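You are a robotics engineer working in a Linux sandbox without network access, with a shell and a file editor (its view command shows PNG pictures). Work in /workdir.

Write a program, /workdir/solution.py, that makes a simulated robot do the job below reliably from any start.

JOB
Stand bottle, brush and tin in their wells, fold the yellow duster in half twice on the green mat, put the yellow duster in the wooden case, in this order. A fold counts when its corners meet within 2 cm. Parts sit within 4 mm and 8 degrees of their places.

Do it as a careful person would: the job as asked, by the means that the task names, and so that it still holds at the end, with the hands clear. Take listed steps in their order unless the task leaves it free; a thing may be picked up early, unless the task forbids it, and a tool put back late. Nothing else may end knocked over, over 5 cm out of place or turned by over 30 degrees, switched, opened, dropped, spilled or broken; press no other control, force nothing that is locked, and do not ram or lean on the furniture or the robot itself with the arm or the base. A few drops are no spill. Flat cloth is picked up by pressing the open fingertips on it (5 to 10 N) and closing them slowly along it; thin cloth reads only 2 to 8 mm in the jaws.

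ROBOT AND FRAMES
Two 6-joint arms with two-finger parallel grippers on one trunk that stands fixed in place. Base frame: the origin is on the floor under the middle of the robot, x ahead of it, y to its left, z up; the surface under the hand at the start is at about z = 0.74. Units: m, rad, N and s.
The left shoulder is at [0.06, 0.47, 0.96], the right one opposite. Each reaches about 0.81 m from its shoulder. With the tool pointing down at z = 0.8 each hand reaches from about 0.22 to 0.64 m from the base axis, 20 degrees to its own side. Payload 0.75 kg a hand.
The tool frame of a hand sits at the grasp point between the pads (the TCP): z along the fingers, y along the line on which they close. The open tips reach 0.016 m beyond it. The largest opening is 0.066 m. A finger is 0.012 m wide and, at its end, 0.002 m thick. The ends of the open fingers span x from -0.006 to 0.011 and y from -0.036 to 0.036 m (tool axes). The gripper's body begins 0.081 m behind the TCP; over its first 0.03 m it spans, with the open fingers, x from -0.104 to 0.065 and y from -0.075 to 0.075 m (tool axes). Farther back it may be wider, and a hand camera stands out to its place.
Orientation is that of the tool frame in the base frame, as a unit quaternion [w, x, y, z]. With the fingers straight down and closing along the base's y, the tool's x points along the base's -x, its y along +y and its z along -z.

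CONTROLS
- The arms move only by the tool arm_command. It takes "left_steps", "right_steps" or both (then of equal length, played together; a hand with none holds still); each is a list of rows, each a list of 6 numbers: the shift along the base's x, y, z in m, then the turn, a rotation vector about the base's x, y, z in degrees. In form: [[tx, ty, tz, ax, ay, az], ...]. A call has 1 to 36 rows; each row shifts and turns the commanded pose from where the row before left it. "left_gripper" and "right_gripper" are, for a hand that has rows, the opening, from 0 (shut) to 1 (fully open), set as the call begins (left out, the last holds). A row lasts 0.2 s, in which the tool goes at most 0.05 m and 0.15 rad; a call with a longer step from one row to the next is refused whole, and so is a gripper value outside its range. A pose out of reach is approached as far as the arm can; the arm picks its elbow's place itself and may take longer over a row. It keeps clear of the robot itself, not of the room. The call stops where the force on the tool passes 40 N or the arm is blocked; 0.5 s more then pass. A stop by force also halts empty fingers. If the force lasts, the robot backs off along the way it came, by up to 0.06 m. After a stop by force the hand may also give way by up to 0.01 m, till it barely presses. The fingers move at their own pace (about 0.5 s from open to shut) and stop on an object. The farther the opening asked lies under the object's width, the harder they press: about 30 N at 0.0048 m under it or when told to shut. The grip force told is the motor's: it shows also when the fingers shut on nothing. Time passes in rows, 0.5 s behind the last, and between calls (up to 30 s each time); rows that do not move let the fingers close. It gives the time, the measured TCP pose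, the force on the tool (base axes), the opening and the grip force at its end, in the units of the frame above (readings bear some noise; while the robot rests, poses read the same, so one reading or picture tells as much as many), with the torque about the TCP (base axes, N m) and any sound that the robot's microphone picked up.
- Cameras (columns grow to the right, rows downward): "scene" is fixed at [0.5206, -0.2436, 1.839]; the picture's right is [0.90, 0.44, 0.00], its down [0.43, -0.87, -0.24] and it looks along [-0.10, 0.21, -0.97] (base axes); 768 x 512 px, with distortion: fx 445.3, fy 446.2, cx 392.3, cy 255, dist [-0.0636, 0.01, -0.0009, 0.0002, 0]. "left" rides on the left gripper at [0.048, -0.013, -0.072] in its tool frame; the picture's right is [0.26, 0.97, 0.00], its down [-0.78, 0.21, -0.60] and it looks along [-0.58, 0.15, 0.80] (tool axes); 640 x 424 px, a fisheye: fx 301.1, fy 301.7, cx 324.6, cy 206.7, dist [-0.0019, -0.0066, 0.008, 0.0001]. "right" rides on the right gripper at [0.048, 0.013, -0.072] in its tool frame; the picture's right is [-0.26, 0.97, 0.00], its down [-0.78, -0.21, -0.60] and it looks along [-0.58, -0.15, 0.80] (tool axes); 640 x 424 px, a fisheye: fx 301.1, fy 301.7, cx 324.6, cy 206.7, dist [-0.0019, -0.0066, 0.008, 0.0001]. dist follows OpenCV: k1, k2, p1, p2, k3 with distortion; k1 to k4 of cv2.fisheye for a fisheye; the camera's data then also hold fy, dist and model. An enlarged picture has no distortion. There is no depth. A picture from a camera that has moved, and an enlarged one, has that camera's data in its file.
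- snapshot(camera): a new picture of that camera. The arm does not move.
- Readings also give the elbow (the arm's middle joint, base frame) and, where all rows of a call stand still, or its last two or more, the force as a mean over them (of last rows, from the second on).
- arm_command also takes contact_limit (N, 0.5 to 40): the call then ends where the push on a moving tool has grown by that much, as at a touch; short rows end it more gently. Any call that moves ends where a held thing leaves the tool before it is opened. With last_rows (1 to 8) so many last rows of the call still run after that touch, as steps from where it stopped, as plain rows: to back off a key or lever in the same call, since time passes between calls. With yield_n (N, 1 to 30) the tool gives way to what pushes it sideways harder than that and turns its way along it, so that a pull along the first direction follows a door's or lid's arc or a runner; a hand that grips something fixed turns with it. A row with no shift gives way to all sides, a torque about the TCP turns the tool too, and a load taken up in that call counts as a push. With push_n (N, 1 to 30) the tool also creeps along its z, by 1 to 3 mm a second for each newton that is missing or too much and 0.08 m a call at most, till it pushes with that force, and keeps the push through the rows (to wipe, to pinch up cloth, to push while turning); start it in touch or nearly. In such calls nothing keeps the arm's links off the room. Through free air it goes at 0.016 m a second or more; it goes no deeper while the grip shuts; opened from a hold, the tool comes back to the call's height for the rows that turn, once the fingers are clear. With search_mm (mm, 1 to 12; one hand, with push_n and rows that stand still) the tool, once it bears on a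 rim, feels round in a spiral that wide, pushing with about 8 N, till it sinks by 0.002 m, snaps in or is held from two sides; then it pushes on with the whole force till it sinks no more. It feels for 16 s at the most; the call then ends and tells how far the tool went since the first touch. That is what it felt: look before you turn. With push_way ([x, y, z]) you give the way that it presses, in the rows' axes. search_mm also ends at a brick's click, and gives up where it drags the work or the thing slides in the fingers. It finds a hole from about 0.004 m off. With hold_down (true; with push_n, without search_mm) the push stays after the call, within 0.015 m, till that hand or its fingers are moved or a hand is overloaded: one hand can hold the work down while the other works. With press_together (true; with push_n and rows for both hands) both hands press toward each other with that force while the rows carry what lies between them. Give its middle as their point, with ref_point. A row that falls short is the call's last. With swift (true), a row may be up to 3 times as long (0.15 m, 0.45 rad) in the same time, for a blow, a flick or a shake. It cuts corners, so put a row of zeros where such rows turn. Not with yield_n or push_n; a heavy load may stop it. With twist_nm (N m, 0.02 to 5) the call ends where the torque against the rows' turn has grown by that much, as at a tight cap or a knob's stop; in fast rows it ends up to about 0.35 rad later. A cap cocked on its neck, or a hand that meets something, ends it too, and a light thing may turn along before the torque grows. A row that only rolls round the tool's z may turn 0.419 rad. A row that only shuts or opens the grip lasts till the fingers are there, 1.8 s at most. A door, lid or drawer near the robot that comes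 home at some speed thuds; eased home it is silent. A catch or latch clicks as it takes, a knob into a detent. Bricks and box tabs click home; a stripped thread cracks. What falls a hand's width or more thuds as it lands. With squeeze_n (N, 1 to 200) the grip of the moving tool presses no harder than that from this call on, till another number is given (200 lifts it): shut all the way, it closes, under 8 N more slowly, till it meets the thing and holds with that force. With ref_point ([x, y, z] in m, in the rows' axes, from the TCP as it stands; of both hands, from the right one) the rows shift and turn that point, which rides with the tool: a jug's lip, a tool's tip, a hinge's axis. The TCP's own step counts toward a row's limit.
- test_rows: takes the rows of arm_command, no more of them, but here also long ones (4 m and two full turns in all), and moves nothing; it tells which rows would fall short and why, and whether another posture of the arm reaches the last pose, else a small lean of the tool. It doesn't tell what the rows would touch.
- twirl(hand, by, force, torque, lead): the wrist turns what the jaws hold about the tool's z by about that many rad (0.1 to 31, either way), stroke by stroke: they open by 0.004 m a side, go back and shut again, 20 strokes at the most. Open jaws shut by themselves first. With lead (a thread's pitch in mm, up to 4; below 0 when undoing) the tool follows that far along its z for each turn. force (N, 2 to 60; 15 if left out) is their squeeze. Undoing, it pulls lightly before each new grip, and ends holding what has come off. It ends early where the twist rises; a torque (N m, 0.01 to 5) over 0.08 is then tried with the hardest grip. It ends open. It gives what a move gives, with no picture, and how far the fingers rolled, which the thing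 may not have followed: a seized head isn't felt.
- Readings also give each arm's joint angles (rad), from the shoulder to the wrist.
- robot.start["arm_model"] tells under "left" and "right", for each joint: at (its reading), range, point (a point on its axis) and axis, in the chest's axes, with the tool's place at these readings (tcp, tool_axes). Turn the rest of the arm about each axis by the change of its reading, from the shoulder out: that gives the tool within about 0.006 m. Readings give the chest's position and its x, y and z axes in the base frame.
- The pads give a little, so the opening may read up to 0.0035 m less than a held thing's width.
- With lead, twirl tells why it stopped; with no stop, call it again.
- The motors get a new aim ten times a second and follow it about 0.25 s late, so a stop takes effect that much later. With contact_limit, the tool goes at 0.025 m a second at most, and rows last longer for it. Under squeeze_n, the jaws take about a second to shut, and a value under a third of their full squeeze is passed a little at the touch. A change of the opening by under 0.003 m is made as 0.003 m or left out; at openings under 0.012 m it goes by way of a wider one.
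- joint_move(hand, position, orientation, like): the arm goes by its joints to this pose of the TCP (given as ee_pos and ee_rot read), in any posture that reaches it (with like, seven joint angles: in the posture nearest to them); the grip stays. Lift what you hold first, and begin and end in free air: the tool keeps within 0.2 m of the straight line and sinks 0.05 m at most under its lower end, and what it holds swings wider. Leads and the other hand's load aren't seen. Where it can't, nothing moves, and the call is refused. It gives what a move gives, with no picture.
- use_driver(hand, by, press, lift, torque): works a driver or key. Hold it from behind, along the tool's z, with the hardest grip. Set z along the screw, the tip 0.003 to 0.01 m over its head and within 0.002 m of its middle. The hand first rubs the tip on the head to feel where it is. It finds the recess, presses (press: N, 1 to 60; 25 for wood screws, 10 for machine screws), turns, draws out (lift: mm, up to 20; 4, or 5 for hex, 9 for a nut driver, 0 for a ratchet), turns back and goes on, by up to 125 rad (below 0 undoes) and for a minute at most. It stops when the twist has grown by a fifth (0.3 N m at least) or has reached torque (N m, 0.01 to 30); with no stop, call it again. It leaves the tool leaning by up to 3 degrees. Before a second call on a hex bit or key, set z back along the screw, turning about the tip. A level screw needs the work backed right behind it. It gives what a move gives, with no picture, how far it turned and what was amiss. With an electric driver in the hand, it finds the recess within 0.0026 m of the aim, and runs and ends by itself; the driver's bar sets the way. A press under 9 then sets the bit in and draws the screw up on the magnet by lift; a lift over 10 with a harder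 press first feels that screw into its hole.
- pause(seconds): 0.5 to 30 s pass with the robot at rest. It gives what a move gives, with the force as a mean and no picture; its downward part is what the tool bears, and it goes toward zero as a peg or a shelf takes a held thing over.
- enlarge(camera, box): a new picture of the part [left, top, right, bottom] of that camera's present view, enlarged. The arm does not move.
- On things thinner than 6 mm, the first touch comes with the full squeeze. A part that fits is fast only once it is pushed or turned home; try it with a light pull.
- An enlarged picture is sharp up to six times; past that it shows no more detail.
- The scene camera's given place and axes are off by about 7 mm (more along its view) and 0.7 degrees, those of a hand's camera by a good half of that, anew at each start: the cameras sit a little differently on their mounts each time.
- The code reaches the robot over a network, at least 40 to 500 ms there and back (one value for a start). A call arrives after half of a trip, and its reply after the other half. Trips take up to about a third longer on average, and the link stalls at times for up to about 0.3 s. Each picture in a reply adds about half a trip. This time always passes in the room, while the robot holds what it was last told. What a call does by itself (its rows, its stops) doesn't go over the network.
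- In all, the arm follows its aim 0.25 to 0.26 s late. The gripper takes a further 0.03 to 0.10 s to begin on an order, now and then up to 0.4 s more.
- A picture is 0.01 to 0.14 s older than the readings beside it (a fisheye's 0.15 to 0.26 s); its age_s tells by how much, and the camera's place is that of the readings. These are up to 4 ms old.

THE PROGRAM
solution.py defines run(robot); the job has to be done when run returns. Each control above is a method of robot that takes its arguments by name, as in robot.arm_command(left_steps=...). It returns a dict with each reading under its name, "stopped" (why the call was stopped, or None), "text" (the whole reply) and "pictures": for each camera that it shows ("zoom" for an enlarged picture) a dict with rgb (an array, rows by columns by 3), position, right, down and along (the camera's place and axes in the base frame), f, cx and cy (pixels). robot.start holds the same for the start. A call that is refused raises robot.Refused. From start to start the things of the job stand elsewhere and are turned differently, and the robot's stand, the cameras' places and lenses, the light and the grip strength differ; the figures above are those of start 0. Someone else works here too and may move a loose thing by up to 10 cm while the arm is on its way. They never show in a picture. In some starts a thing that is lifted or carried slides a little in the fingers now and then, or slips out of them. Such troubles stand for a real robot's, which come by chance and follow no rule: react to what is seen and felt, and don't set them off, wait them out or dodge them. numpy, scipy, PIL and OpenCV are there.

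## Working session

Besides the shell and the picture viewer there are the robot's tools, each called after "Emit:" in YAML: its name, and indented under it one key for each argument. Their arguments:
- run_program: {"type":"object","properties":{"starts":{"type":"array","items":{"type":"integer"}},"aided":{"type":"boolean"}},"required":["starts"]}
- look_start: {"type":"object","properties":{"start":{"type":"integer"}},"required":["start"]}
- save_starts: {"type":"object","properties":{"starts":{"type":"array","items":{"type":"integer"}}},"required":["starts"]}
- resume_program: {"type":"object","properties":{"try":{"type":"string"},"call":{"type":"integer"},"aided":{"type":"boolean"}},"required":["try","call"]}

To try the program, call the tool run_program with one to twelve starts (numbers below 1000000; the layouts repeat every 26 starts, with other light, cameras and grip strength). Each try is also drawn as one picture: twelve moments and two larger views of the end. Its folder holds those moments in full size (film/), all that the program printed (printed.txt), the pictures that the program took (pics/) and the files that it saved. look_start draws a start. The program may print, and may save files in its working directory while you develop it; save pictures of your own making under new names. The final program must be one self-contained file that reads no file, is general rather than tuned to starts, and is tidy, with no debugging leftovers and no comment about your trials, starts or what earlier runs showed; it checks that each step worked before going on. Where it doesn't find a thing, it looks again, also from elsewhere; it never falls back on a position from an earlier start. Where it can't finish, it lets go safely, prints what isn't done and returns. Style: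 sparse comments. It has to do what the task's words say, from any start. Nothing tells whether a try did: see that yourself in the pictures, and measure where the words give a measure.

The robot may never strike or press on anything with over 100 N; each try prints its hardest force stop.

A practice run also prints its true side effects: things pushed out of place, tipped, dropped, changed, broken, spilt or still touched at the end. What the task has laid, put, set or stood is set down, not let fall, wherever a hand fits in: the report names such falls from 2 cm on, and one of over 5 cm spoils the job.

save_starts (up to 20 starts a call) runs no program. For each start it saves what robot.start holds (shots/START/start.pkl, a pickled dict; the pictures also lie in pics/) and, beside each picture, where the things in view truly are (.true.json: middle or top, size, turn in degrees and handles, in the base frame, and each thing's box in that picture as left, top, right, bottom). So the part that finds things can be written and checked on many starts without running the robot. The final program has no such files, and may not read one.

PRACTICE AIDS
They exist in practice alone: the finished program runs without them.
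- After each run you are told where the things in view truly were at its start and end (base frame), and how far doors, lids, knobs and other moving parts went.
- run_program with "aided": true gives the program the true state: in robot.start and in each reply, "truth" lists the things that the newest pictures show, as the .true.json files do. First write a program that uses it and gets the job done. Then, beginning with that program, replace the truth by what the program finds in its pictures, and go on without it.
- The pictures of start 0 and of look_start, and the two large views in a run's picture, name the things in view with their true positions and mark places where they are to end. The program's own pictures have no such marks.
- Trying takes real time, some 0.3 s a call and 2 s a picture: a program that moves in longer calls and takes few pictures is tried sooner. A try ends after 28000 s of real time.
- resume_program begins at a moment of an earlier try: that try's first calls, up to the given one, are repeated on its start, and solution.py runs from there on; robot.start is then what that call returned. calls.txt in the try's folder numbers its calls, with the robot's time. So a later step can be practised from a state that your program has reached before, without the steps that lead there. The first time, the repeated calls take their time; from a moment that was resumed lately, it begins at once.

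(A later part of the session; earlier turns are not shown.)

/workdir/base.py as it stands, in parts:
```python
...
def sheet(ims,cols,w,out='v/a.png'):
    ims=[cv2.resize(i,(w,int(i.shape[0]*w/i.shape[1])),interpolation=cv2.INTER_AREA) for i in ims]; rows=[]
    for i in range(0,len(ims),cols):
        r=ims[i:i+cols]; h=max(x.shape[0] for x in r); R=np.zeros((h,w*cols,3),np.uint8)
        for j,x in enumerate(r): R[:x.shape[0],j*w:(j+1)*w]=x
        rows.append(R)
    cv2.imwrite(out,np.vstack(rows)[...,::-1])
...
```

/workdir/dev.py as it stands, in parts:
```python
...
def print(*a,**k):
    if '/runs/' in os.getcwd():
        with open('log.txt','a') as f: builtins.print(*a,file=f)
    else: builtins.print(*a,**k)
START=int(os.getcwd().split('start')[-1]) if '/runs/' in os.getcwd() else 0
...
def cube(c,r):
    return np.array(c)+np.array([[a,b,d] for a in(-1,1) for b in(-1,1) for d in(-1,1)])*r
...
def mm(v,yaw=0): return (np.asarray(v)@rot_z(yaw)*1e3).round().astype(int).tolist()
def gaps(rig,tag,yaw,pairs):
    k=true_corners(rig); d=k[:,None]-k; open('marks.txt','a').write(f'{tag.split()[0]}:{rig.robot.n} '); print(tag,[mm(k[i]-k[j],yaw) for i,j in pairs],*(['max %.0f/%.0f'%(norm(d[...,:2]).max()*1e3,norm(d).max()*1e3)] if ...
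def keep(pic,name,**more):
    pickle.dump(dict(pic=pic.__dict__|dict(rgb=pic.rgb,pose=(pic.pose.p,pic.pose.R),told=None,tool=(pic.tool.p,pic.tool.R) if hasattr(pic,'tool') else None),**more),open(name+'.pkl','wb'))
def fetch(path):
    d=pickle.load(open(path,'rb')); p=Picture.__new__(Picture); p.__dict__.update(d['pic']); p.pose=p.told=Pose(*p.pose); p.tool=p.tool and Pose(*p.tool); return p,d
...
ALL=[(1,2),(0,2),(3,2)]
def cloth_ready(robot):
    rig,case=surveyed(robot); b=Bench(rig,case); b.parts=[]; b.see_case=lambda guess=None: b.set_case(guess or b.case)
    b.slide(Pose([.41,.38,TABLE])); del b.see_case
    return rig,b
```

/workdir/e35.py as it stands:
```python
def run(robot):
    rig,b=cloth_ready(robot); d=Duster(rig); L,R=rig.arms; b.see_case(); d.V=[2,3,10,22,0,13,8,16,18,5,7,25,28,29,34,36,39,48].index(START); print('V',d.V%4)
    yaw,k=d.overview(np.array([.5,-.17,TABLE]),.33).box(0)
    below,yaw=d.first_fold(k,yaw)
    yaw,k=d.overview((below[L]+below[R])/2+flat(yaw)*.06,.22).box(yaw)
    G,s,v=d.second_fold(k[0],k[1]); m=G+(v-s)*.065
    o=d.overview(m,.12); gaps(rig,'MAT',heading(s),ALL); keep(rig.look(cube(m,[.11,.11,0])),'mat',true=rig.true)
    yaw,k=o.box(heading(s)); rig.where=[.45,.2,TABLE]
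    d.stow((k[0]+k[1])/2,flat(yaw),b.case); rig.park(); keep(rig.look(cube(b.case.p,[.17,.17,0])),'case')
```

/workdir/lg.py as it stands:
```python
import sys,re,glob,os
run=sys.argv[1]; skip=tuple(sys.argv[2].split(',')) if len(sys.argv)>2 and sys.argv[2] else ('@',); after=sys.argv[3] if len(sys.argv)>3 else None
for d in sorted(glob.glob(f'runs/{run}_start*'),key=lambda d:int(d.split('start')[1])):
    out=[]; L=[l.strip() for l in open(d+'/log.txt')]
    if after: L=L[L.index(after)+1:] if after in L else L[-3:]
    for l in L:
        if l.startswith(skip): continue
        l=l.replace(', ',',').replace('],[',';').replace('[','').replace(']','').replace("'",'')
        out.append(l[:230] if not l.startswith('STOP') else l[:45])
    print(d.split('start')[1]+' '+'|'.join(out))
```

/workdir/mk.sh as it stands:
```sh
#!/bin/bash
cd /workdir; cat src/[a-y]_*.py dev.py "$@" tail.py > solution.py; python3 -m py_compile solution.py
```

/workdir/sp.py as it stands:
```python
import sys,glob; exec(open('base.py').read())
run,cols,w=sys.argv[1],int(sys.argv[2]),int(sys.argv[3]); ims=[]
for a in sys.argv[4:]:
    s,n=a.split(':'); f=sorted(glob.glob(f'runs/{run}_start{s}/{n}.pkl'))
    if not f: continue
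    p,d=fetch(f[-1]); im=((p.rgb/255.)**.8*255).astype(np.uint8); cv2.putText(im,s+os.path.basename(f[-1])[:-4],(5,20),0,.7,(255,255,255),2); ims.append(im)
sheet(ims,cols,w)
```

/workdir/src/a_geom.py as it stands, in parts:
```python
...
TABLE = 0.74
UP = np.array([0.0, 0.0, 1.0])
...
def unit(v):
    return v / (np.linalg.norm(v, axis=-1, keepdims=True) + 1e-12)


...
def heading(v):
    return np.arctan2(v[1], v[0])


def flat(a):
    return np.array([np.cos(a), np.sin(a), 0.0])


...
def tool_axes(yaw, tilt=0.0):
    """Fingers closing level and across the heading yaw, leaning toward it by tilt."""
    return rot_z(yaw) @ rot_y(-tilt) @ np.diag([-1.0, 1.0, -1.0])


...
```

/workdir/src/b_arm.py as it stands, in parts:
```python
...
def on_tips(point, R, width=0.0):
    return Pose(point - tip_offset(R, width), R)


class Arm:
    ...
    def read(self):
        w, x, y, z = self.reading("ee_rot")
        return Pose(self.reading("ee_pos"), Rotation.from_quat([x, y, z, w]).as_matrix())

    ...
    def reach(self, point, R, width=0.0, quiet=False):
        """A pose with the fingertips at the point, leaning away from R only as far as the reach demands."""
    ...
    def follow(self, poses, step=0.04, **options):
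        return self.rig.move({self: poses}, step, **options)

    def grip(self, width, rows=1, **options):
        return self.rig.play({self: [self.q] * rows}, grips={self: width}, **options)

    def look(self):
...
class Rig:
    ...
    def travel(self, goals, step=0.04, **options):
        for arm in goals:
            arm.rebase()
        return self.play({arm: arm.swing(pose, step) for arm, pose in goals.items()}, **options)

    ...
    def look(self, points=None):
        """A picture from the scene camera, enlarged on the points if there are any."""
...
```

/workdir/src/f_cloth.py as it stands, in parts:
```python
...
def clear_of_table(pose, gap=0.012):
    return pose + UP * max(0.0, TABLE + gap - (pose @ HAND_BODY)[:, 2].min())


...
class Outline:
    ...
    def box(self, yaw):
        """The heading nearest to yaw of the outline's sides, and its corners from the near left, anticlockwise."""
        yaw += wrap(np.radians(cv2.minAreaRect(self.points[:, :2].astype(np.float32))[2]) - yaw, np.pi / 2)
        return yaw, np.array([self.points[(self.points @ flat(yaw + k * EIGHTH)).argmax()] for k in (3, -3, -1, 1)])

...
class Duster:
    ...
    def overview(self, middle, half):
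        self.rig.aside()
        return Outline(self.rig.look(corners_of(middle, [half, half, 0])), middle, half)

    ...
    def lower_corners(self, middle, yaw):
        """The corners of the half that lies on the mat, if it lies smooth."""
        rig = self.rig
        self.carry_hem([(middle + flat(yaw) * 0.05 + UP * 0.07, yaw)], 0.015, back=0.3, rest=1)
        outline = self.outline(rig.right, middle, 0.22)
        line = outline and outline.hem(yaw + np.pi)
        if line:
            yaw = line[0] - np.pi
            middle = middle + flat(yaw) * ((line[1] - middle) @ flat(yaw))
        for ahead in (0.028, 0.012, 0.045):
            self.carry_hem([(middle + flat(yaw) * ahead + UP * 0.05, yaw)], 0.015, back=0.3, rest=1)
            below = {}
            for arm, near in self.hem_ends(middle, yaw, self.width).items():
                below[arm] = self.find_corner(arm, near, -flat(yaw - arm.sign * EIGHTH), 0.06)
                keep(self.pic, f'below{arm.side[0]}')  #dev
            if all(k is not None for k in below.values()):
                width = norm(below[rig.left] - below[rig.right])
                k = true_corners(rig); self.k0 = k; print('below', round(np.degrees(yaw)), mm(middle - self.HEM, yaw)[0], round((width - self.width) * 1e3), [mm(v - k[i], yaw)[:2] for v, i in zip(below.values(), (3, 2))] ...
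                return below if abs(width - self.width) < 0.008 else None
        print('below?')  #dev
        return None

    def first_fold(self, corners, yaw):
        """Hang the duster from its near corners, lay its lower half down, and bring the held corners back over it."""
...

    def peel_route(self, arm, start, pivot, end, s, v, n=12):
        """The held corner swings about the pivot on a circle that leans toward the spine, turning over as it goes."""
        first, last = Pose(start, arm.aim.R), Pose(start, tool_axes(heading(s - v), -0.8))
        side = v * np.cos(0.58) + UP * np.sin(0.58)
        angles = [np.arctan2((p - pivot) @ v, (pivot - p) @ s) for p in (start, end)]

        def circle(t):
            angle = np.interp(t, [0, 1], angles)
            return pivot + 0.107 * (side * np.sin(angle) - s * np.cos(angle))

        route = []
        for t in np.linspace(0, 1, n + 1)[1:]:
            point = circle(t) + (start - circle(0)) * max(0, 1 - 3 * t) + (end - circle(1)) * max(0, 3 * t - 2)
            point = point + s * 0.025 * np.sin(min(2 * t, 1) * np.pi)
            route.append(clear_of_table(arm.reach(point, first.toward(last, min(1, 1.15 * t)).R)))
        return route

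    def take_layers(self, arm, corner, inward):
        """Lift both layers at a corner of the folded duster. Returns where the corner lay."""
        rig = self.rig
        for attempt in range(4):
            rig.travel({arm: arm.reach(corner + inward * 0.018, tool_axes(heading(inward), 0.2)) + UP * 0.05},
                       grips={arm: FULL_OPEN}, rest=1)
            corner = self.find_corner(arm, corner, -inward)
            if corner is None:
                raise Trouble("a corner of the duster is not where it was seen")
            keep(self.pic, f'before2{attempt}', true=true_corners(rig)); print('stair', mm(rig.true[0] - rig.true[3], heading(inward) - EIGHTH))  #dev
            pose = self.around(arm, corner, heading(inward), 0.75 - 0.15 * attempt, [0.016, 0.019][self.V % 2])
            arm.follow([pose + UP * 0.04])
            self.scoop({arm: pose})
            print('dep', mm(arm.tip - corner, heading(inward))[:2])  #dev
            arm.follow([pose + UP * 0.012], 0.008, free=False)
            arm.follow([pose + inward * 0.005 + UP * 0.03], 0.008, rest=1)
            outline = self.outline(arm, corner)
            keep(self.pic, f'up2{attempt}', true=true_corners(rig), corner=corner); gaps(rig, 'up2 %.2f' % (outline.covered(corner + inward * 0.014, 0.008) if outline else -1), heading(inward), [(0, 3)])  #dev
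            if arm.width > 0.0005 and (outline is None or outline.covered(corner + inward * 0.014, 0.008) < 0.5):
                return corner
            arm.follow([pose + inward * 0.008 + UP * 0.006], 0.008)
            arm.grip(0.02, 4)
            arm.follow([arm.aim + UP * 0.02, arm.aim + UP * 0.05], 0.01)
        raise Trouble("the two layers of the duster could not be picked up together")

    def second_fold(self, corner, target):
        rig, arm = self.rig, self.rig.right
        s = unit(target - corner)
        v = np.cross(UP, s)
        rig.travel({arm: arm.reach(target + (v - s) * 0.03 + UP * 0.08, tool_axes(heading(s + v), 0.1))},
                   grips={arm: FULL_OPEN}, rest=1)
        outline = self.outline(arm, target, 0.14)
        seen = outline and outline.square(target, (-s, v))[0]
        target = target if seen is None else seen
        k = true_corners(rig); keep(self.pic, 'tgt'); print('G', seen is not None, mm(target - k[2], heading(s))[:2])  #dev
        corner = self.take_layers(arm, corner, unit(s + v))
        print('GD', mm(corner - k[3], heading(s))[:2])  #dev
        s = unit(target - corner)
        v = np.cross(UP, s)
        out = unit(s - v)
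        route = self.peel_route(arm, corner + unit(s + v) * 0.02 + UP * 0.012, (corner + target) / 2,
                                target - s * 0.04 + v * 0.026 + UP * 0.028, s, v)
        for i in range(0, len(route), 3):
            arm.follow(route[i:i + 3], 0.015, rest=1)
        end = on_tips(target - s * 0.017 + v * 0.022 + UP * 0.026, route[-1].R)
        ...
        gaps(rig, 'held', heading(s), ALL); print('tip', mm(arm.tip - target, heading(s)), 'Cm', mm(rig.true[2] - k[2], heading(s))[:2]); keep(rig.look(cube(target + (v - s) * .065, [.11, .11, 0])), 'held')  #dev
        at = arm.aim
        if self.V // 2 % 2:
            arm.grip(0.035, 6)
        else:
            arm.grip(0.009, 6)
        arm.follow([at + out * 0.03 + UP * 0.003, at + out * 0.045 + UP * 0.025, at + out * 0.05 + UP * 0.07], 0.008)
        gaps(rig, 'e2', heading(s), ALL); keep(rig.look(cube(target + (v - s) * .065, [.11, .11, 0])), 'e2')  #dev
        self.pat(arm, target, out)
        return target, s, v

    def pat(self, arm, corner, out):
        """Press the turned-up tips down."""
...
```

View /workdir/v/a.png

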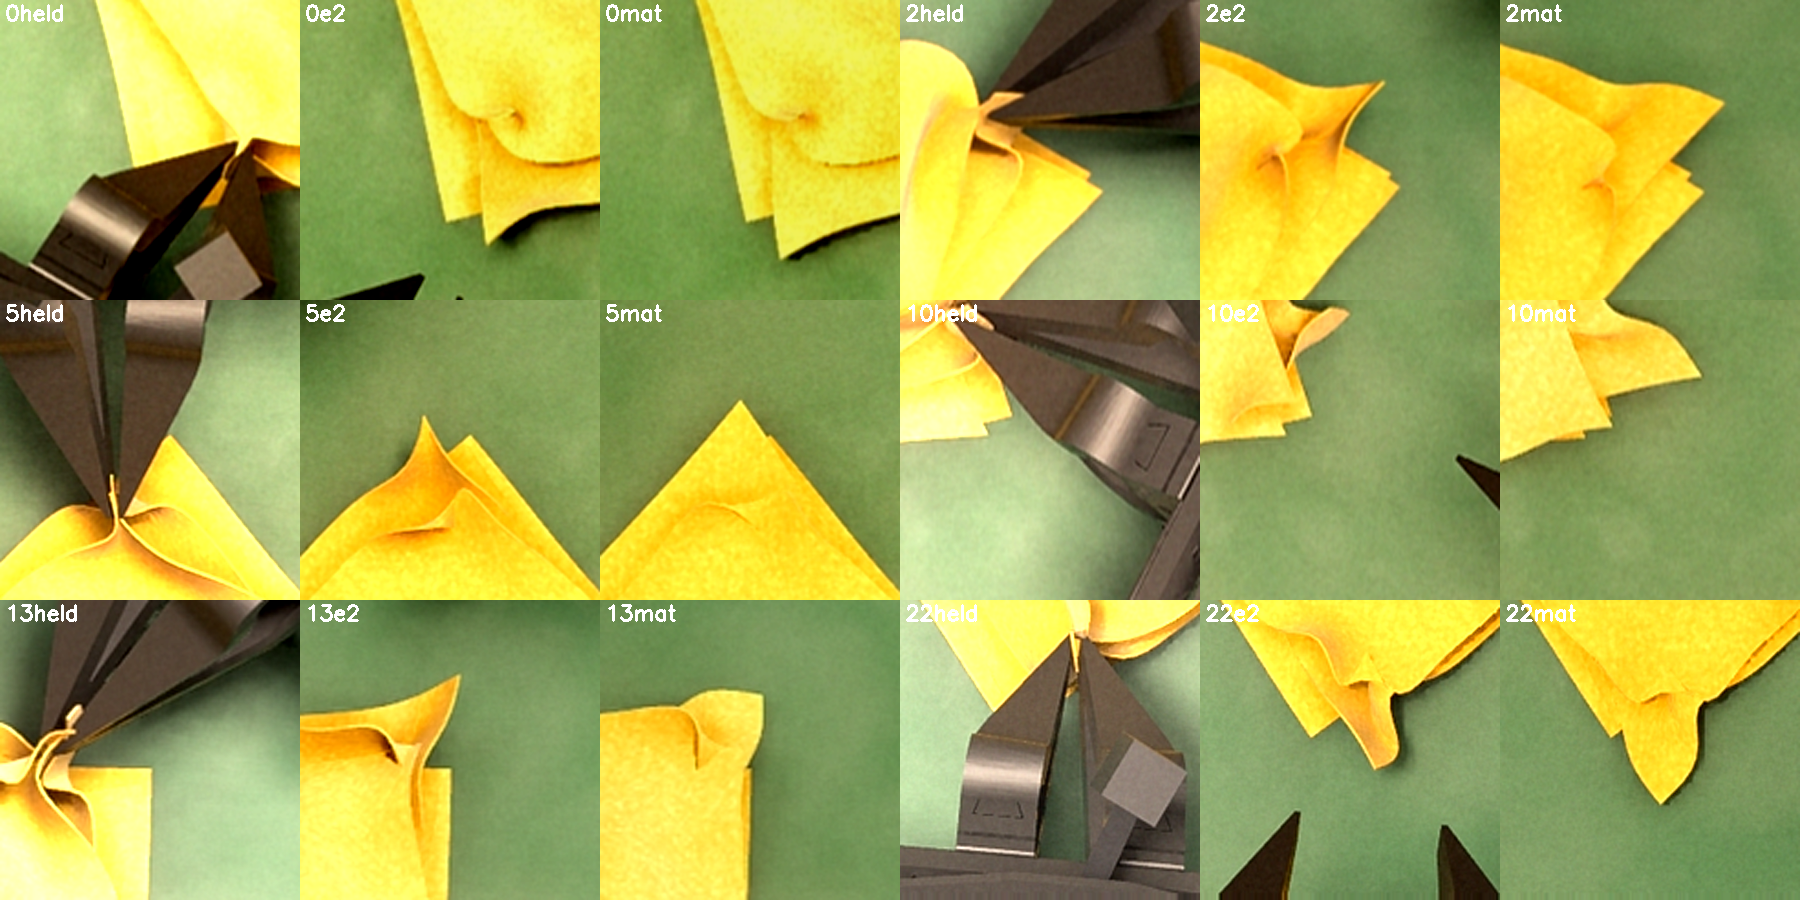

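```bash
cd /workdir && python3 - <<'E'
s=open('src/f_cloth.py').read()
s=s.replace("[0.016, 0.019][self.V % 2])","0.019)")
s=s.replace('''        s = unit(target - corner)
        v = np.cross(UP, s)
        rig.travel({arm: arm.reach(target + (v - s) * 0.03 + UP * 0.08, tool_axes(heading(s + v), 0.1))},''','''        V = self.V % 3; sg = -1 if V == 2 else 1; pairs = [(0, 3), (1, 3), (2, 3)] if V == 2 else ALL; iT, iC = (3, 2) if V == 2 else (2, 3)
        if V == 2: corner, target = target, corner
        s = unit(target - corner)
        v = np.cross(UP, s) * sg
        rig.travel({arm: arm.reach(target + (v - s) * 0.03 + UP * 0.08, tool_axes(0, 0.1))},''')
s=s.replace("mm(target - k[2], heading(s))[:2])","mm(target - k[iT], heading(s))[:2])").replace("mm(corner - k[3], heading(s))[:2])","mm(corner - k[iC], heading(s))[:2])")
a=s.index("        v = np.cross(UP, s)\n        out = unit(s - v)"); b=s.index("        self.pat(arm, target, out)")
s=s[:a]+'''        v = np.cross(UP, s) * sg
        out = unit(s - v)
        h = [0.018, 0.045, 0.022][V]
        route = self.peel_route(arm, corner + unit(s + v) * 0.02 + UP * 0.012, (corner + target) / 2,
                                target - s * 0.046 + v * 0.026 + UP * h, s, v, [0.8, 0.97, 0.8][V])
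        for i in range(0, len(route), 3):
            arm.follow(route[i:i + 3], 0.015, rest=1)
        end = on_tips(target + [-0.022, -0.03, -0.022][V] * s + v * 0.02 + UP * h, route[-1].R)
        arm.follow([clear_of_table(end)], 0.005, rest=1)
        gaps(rig, 'held', heading(s), pairs); print('tip', mm(arm.tip - target, heading(s)), 'Cm', mm(rig.true[iT] - k[iT], heading(s))[:2]); keep(rig.look(cube(target + (v - s) * .065, [.11, .11, 0])), 'held')  #dev
        at = arm.aim
        arm.grip(0.009, 6)
        arm.follow([at + out * 0.03, at + out * 0.045 + UP * 0.025, at + out * 0.05 + UP * 0.07], 0.008)
        gaps(rig, 'e2', heading(s), pairs); keep(rig.look(cube(target + (v - s) * .065, [.11, .11, 0])), 'e2'); self.pairs = pairs  #dev
'''+s[b:]
s=s.replace("def peel_route(self, arm, start, pivot, end, s, v, n=12):","def peel_route(self, arm, start, pivot, end, s, v, tilt, n=12):").replace("tool_axes(heading(s - v), -0.8))\n        side","tool_axes(heading(s - v), -tilt))\n        side")
s=s.replace("return below if abs(width - self.width) < 0.008 else None","return below if abs(width - self.width) < 0.012 else None")
open('src/f_cloth.py','w').write(s)
open('e37.py','w').write('''def run(robot):
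    rig,b=cloth_ready(robot); d=Duster(rig); L,R=rig.arms; d.V=[2,3,10,22,0,13,5,18,25,28,7,29,34,36,39,48].index(START); print('V',d.V%3)
    if d.V%3==2: d.HEM=d.HEM+[.03,0,0]
    yaw,k=d.overview(np.array([.5,-.17,TABLE]),.33).box(0)
    below,yaw=d.first_fold(k,yaw)
    yaw,k=d.overview((below[L]+below[R])/2+flat(yaw)*.06,.22).box(yaw)
    G,s,v=d.second_fold(k[0],k[1]); m=G+(v-s)*.065
    R.follow([R.aim+UP*.05-(v-s)*.06]); gaps(rig,'MAT',heading(s),d.pairs); keep(rig.look(cube(m,[.11,.11,0])),'mat',true=rig.true)
''')
E
./mk.sh e37.py; python3 sp.py 076 2 640 16:belowl 16:belowr
```

```text
(no output)
```

Emit:
run_program:
  starts: [2,3,10,22,0,13,5,18,25]
  aided: true

```text
start 2: the program ran to its end; ended at 126 s after 84 calls; force stops 1, the hardest at 40 N; side effects: none; picture: runs/077_start2/film.png
truly, at the start (base frame, m): fluid bottle middle [0.62, 0.411, 0.782], turned -1.0 degrees; record brush middle [0.516, 0.405, 0.759], turned -2.0 degrees; putty tin middle [0.314, 0.382, 0.757], turned -145.0 degrees; yellow duster middle [0.555, -0.097, 0.74], its own corners [[0.384, 0.004, 0.741], [0.474, -0.271, 0.741], [0.717, -0.196, 0.741], [0.627, 0.078, 0.743]], 100% lying open; green mat top [0.435, 0.07, 0.74], turned 90.0 degrees; wooden case top [0.496, 0.21, 0.745], turned -90.0 degrees
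truly, at the end (base frame, m): fluid bottle middle [0.62, 0.411, 0.782], turned -1.0 degrees; record brush middle [0.458, 0.501, 0.759], turned 0.0 degrees; putty tin middle [0.256, 0.406, 0.757], turned -65.0 degrees; yellow duster middle [0.493, -0.051, 0.746], its own corners [[0.482, -0.143, 0.753], [0.476, -0.142, 0.741], [0.483, -0.143, 0.741], [0.484, -0.128, 0.75]], 28% lying open; green mat top [0.435, 0.07, 0.74], turned 90.0 degrees; wooden case top [0.377, 0.381, 0.745], turned -90.0 degrees; scrap tray middle [0.49, -0.4, 0.752], turned -90.0 degrees; wooden case middle [0.406, 0.381, 0.755], turned -90.0 degrees; green wafer middle [0.475, -0.6, 0.795], turned -90.0 degrees; selector base middle [0.475, -0.6, 0.8], turned -90.0 degrees; switch spacer middle [0.475, -0.632, 0.807], turned -90.0 degrees; burnt wafer middle [0.61, -0.61, 0.743], turned -98.0 degrees

start 3: the program ran to its end; ended at 146 s after 91 calls; force stops 2, the hardest at 40 N; side effects: none; picture: runs/077_start3/film.png
truly, at the start (base frame, m): fluid bottle middle [0.598, 0.371, 0.782], turned 158.0 degrees; record brush middle [0.685, 0.352, 0.759], turned 141.0 degrees; putty tin middle [0.308, 0.308, 0.757], turned 151.0 degrees; yellow duster middle [0.498, -0.175, 0.74], its own corners [[0.372, -0.02, 0.741], [0.362, -0.309, 0.741], [0.615, -0.323, 0.741], [0.625, -0.035, 0.743]], 100% lying open; green mat top [0.435, 0.02, 0.74], turned 90.0 degrees; wooden case top [0.496, 0.16, 0.745], turned -90.0 degrees
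truly, at the end (base frame, m): fluid bottle middle [0.594, 0.402, 0.782], turned 114.0 degrees; record brush middle [0.685, 0.352, 0.759], turned 141.0 degrees; putty tin middle [0.253, 0.333, 0.757], turned -135.0 degrees; yellow duster middle [0.485, -0.078, 0.746], its own corners [[0.482, -0.178, 0.749], [0.476, -0.159, 0.741], [0.491, -0.162, 0.741], [0.472, -0.136, 0.753]], 27% lying open; green mat top [0.435, 0.02, 0.74], turned 90.0 degrees; wooden case top [0.375, 0.379, 0.745], turned -91.0 degrees; scrap tray middle [0.49, -0.45, 0.752], turned -90.0 degrees; wooden case middle [0.404, 0.379, 0.755], turned -91.0 degrees; switch spacer middle [0.475, -0.618, 0.807], turned -90.0 degrees; switch spacer middle [0.475, -0.618, 0.783], turned -90.0 degrees; green wafer middle [0.475, -0.65, 0.795], turned -90.0 degrees; selector base middle [0.475, -0.65, 0.8], turned -90.0 degrees

start 10: the program ran to its end; ended at 144 s after 81 calls; force stops 0; side effects: none; picture: runs/077_start10/film.png
truly, at the start (base frame, m): fluid bottle middle [0.644, 0.43, 0.782], turned 54.0 degrees; record brush middle [0.479, 0.422, 0.759], turned 15.0 degrees; putty tin middle [0.575, 0.385, 0.757], turned -39.0 degrees; yellow duster middle [0.55, -0.104, 0.74], its own corners [[0.44, 0.063, 0.741], [0.401, -0.224, 0.741], [0.651, -0.264, 0.741], [0.691, 0.022, 0.743]], 100% lying open; green mat top [0.435, 0.07, 0.74], turned 90.0 degrees; wooden case top [0.496, 0.21, 0.745], turned -90.0 degrees; wooden case middle [0.525, 0.21, 0.755], turned -90.0 degrees
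truly, at the end (base frame, m): fluid bottle middle [0.644, 0.43, 0.782], turned 54.0 degrees; record brush middle [0.445, 0.491, 0.759], turned -2.0 degrees; putty tin middle [0.549, 0.491, 0.757], turned -149.0 degrees; yellow duster middle [0.433, 0.061, 0.746], its own corners [[0.353, 0.071, 0.741], [0.337, 0.078, 0.749], [0.339, 0.087, 0.744], [0.355, 0.069, 0.741]], 29% lying open; green mat top [0.435, 0.07, 0.74], turned 90.0 degrees; wooden case top [0.378, 0.373, 0.745], turned -92.0 degrees; wooden case middle [0.407, 0.372, 0.755], turned -92.0 degrees

start 22: the program ran to its end; ended at 133 s after 86 calls; force stops 0; side effects: none; picture: runs/077_start22/film.png
truly, at the start (base frame, m): fluid bottle middle [0.701, 0.239, 0.782], turned -169.0 degrees; record brush middle [0.372, 0.361, 0.759], turned 133.0 degrees; putty tin middle [0.455, 0.34, 0.757], turned 44.0 degrees; yellow duster middle [0.549, -0.145, 0.74], its own corners [[0.435, 0.018, 0.741], [0.403, -0.27, 0.741], [0.655, -0.303, 0.741], [0.686, -0.015, 0.743]], 100% lying open; green mat top [0.435, 0.02, 0.74], turned 90.0 degrees; wooden case top [0.496, 0.16, 0.745], turned -90.0 degrees; wooden case middle [0.525, 0.16, 0.755], turned -90.0 degrees
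truly, at the end (base frame, m): fluid bottle middle [0.701, 0.239, 0.782], turned -169.0 degrees; record brush middle [0.315, 0.527, 0.759], turned 106.0 degrees; putty tin middle [0.419, 0.502, 0.757], turned -64.0 degrees; yellow duster middle [0.479, -0.066, 0.746], its own corners [[0.455, -0.158, 0.744], [0.461, -0.16, 0.741], [0.471, -0.159, 0.741], [0.468, -0.141, 0.752]], 28% lying open; green mat top [0.435, 0.02, 0.74], turned 90.0 degrees; wooden case top [0.385, 0.378, 0.745], turned -91.0 degrees; scrap tray middle [0.49, -0.45, 0.752], turned -90.0 degrees; wooden case middle [0.414, 0.377, 0.755], turned -91.0 degrees

start 0: the program ran to its end; ended at 152 s after 85 calls; force stops 0; side effects: none; picture: runs/077_start0/film.png
truly, at the start (base frame, m): fluid bottle middle [0.514, 0.292, 0.782], turned -84.0 degrees; record brush middle [0.303, 0.301, 0.759], turned 68.0 degrees; putty tin middle [0.591, 0.306, 0.757], turned -131.0 degrees; yellow duster middle [0.525, -0.204, 0.74], its own corners [[0.407, -0.043, 0.741], [0.382, -0.331, 0.741], [0.634, -0.359, 0.741], [0.659, -0.071, 0.743]], 100% lying open; green mat top [0.435, -0.03, 0.74], turned 90.0 degrees; wooden case top [0.496, 0.11, 0.745], turned -90.0 degrees; wooden case middle [0.525, 0.11, 0.755], turned -90.0 degrees
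truly, at the end (base frame, m): fluid bottle middle [0.473, 0.509, 0.782], turned 79.0 degrees; record brush middle [0.25, 0.337, 0.759], turned 89.0 degrees; putty tin middle [0.568, 0.446, 0.757], turned 113.0 degrees; yellow duster middle [0.489, -0.066, 0.745], its own corners [[0.49, -0.168, 0.75], [0.488, -0.151, 0.741], [0.492, -0.15, 0.741], [0.485, -0.131, 0.745]], 28% lying open; green mat top [0.435, -0.03, 0.74], turned 90.0 degrees; wooden case top [0.367, 0.389, 0.745], turned -91.0 degrees; wooden case middle [0.396, 0.389, 0.755], turned -91.0 degrees; scrap tray middle [0.49, -0.5, 0.752], turned -90.0 degrees

start 13: the program ran to its end; ended at 165 s after 85 calls; force stops 2, the hardest at 40 N; side effects: none; picture: runs/077_start13/film.png
truly, at the start (base frame, m): fluid bottle middle [0.661, 0.303, 0.782], turned -94.0 degrees; record brush middle [0.467, 0.367, 0.759], turned -27.0 degrees; putty tin middle [0.346, 0.286, 0.757], turned -169.0 degrees; yellow duster middle [0.499, -0.167, 0.74], its own corners [[0.367, -0.018, 0.741], [0.369, -0.307, 0.741], [0.622, -0.31, 0.741], [0.62, -0.021, 0.743]], 100% lying open; green mat top [0.435, 0.02, 0.74], turned 90.0 degrees; wooden case top [0.496, 0.16, 0.745], turned -90.0 degrees; wooden case middle [0.525, 0.16, 0.755], turned -90.0 degrees
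truly, at the end (base frame, m): fluid bottle middle [0.661, 0.303, 0.782], turned -94.0 degrees; record brush middle [0.403, 0.509, 0.759], turned -19.0 degrees; putty tin middle [0.256, 0.327, 0.757], turned -47.0 degrees; yellow duster middle [0.433, 0.056, 0.745], its own corners [[0.354, 0.079, 0.741], [0.341, 0.086, 0.746], [0.343, 0.09, 0.747], [0.356, 0.074, 0.741]], 29% lying open; green mat top [0.435, 0.02, 0.74], turned 90.0 degrees; wooden case top [0.378, 0.377, 0.745], turned -92.0 degrees; wooden case middle [0.407, 0.376, 0.755], turned -92.0 degrees

start 5: the program ran to its end; ended at 155 s after 90 calls; force stops 1, the hardest at 40 N; side effects: rc cloth is still touched; picture: runs/077_start5/film.png
truly, at the start (base frame, m): fluid bottle middle [0.699, 0.239, 0.782], turned 128.0 degrees; record brush middle [0.219, 0.2, 0.759], turned -72.0 degrees; putty tin middle [0.565, 0.284, 0.757], turned -22.0 degrees; yellow duster middle [0.568, -0.205, 0.74], its own corners [[0.402, -0.096, 0.741], [0.479, -0.374, 0.741], [0.725, -0.312, 0.741], [0.648, -0.034, 0.743]], 100% lying open; green mat top [0.435, -0.03, 0.74], turned 90.0 degrees; wooden case top [0.496, 0.11, 0.745], turned -90.0 degrees; wooden case middle [0.525, 0.11, 0.755], turned -90.0 degrees
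truly, at the end (base frame, m): fluid bottle middle [0.699, 0.239, 0.782], turned 128.0 degrees; record brush middle [0.219, 0.2, 0.759], turned -72.0 degrees; putty tin middle [0.528, 0.502, 0.757], turned -173.0 degrees; yellow duster middle [0.467, -0.012, 0.881], its own corners [[0.358, 0.071, 1.005], [0.521, -0.115, 1.009], [0.523, -0.147, 0.783], [0.379, 0.088, 0.76]], 22% lying open; green mat top [0.435, -0.03, 0.74], turned 90.0 degrees; wooden case top [0.378, 0.381, 0.745], turned -92.0 degrees; wooden case middle [0.407, 0.38, 0.755], turned -92.0 degrees

start 18: the program ran to its end; ended at 127 s after 86 calls; force stops 1, the hardest at 40 N; side effects: rc tin is still touched; picture: runs/077_start18/film.png
truly, at the start (base frame, m): fluid bottle middle [0.676, 0.212, 0.782], turned 67.0 degrees; record brush middle [0.582, 0.241, 0.759], turned 87.0 degrees; putty tin middle [0.292, 0.098, 0.757], turned -62.0 degrees; yellow duster middle [0.486, -0.209, 0.74], its own corners [[0.345, -0.069, 0.741], [0.365, -0.357, 0.741], [0.618, -0.346, 0.741], [0.598, -0.057, 0.743]], 100% lying open; green mat top [0.435, -0.08, 0.74], turned 90.0 degrees; wooden case top [0.496, 0.06, 0.745], turned -90.0 degrees; wooden case middle [0.525, 0.06, 0.755], turned -90.0 degrees
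truly, at the end (base frame, m): fluid bottle middle [0.676, 0.212, 0.782], turned 67.0 degrees; record brush middle [0.509, 0.518, 0.759], turned 63.0 degrees; putty tin middle [0.463, -0.261, 0.914], turned 16.0 degrees; yellow duster middle [0.445, -0.011, 0.743], its own corners [[0.318, 0.07, 0.754], [0.467, -0.159, 0.743], [0.48, -0.161, 0.741], [0.318, 0.078, 0.741]], 53% lying open; green mat top [0.435, -0.08, 0.74], turned 90.0 degrees; wooden case top [0.384, 0.375, 0.745], turned -92.0 degrees; wooden case middle [0.413, 0.374, 0.755], turned -92.0 degrees; scrap tray middle [0.49, -0.55, 0.752], turned -90.0 degrees

start 25: the program ran to its end; ended at 33 s after 18 calls; force stops 0; side effects: none; picture: runs/077_start25/film.png
truly, at the start (base frame, m): fluid bottle middle [0.533, 0.261, 0.782], turned -79.0 degrees; record brush middle [0.616, 0.282, 0.759], turned -165.0 degrees; putty tin middle [0.344, 0.197, 0.757], turned 70.0 degrees; yellow duster middle [0.529, -0.255, 0.74], its own corners [[0.381, -0.123, 0.741], [0.416, -0.41, 0.741], [0.668, -0.384, 0.741], [0.633, -0.097, 0.743]], 100% lying open; green mat top [0.435, -0.03, 0.74], turned 90.0 degrees; wooden case top [0.496, 0.11, 0.745], turned -90.0 degrees; wooden case middle [0.525, 0.11, 0.755], turned -90.0 degrees; scrap tray middle [0.49, -0.5, 0.752], turned -90.0 degrees
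truly, at the end (base frame, m): fluid bottle middle [0.48, 0.492, 0.782], turned 126.0 degrees; record brush middle [0.536, 0.489, 0.759], turned 178.0 degrees; putty tin middle [0.267, 0.245, 0.757], turned -155.0 degrees; yellow duster middle [0.529, -0.255, 0.74], its own corners [[0.381, -0.123, 0.741], [0.416, -0.41, 0.741], [0.668, -0.384, 0.741], [0.633, -0.097, 0.743]], 100% lying open; green mat top [0.435, -0.03, 0.74], turned 90.0 degrees; wooden case top [0.378, 0.374, 0.745], turned -92.0 degrees; scrap tray middle [0.49, -0.5, 0.752], turned -90.0 degrees; switch spacer middle [0.475, -0.668, 0.807], turned -90.0 degrees; switch spacer middle [0.475, -0.668, 0.783], turned -90.0 degrees; green wafer middle [0.475, -0.7, 0.795], turned -90.0 degrees; selector base middle [0.475, -0.7, 0.8], turned -90.0 degrees; switch spacer middle [0.475, -0.732, 0.807], turned -90.0 degrees; burnt wafer middle [0.61, -0.71, 0.743], turned -98.0 degrees
```

```bash
cd /workdir; python3 lg.py 077 wall,case,at,off,h1,moved,land,astride,scoop,below,shut,in,G,stair,up2,STOP,dep
```

```text
0 V 1|e1 1,-9,1;3,7,1|held -2,4,1;-15,20,64;-20,23,66 max 30/73|tip -30,19,45 Cm -14,-6|e2 -1,-3,0;11,-9,18;-20,7,7 max 34/36|MAT -2,-4,0;11,-14,9;-18,9,4 max 37/38
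2 V 0|e1 -1,-4,6;2,5,4|held -4,-3,2;-15,19,34;-17,21,31 max 27/42|tip -22,19,17 Cm -7,-5|e2 -4,-3,2;-4,5,25;-15,13,21 max 20/29|MAT -5,-5,0;-1,-1,12;-12,9,9 max 16/18
3 V 1|e1 -3,-9,14;-11,15,0|held -12,-7,0;-17,14,65;-23,21,64 max 31/71|tip -31,19,47 Cm -8,-8|e2 -12,-9,0;6,-17,9;-30,2,17 max 40/41|MAT -12,-9,0;6,-17,8;-32,4,12 max 43/43
5 V 0|EXC Trouble(the duster would not lie smooth) (run,1779),(run,1763),(first_fold,1230)
10 V 2|e1 7,-1,4;1,12,2|held 3,-1,5;-13,-26,53;-5,-18,56 max 30/61|tip -22,-20,39 Cm -17,9|e2 3,-1,0;17,9,9;21,5,6 max 21/22|MAT 3,1,0;18,10,8;24,3,3 max 24/24
13 V 2|e1 4,0,5;3,10,8|held 8,-3,6;-14,-25,61;-7,-19,64 max 31/68|tip -22,-20,45 Cm -16,10|e2 5,-1,0;18,8,6;20,6,6 max 21/21|MAT 5,-1,0;18,8,5;20,4,6 max 21/21
18 V 1|e1 -2,-7,14;-1,8,5|held -8,-1,5;-282,3,13;-289,7,0 max 289/289|tip -31,20,46 Cm -2,-2|e2 -8,-1,5;-282,3,13;-289,7,0 max 289/289|MAT -9,-9,2;-282,3,13;-289,7,0 max 289/289
22 V 0|e1 -3,-4,8;-5,5,2|held -5,-9,1;-15,20,33;-17,23,31 max 34/46|tip -22,21,18 Cm -7,-5|e2 -5,-8,1;-12,-4,23;-17,13,19 max 24/30|MAT -5,-9,0;-9,-13,3;-17,7,11 max 21/23
25 V 2|EXC Trouble(a corner of the duster is not where it was seen) (run,1763),(first_fold,1214),(take_hem,1177)
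```

View /workdir/v/a.png

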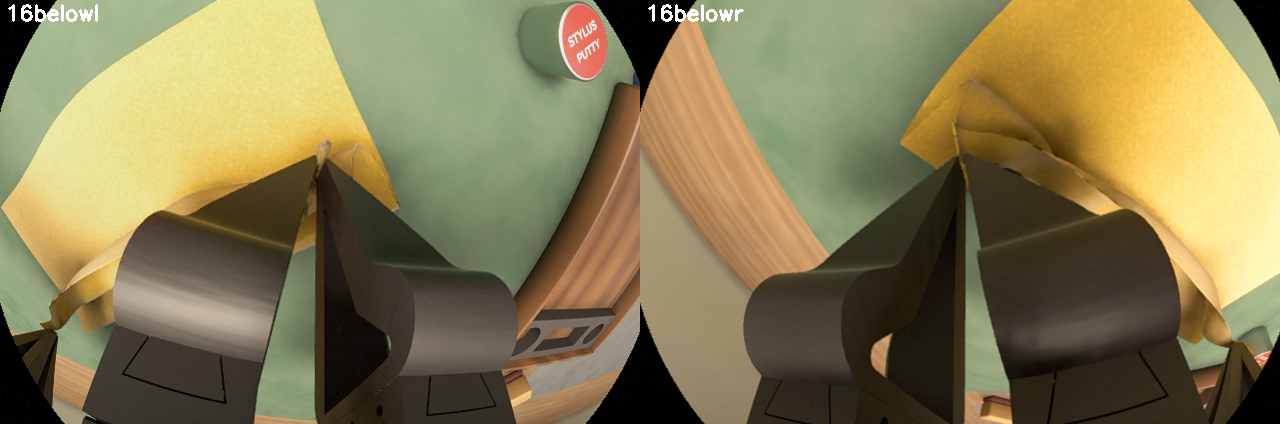

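```bash
cd /workdir && cut -c1-230 old/cm.py | sed -n '/def press_drag/,/^def [a-oq-z]/p' | head -20; grep -h below runs/077_start5/log.txt; cat > t20.py <<'E'
import sys,glob; exec(open('base.py').read())
ims=[]
for f in ['077_start25/nocorner','057_start8/nocorner','077_start5/belowl','077_start5/belowr']:
    p,d=fetch(f'runs/{f}.pkl'); ims.append(p.rgb)
sheet(ims,4,480)
E
python3 t20.py
```

```text
def press_drag(rig,goals,moves,depth):
    F=land(rig,goals,depth,{a:0 for a in goals}); end={a:a.pose.p+moves[a] for a in goals}; z=[round((touch_point(a)[2]-TABLE)*1e3,1) for a in goals]; n=0
    for n in range(5):
        left={a:(end[a]-a.pose.p)*[1,1,0] for a in goals}
        if max(map(norm,left.values()))<.0015: break
        nudge(rig,left,3,1)
    print('pd F',F,'z',z,n,[round(norm((end[a]-a.pose.p)[:2])*1e3) for a in goals])
def gaps(rig,tag,s,pairs):
below?
below?
below?
below?
```

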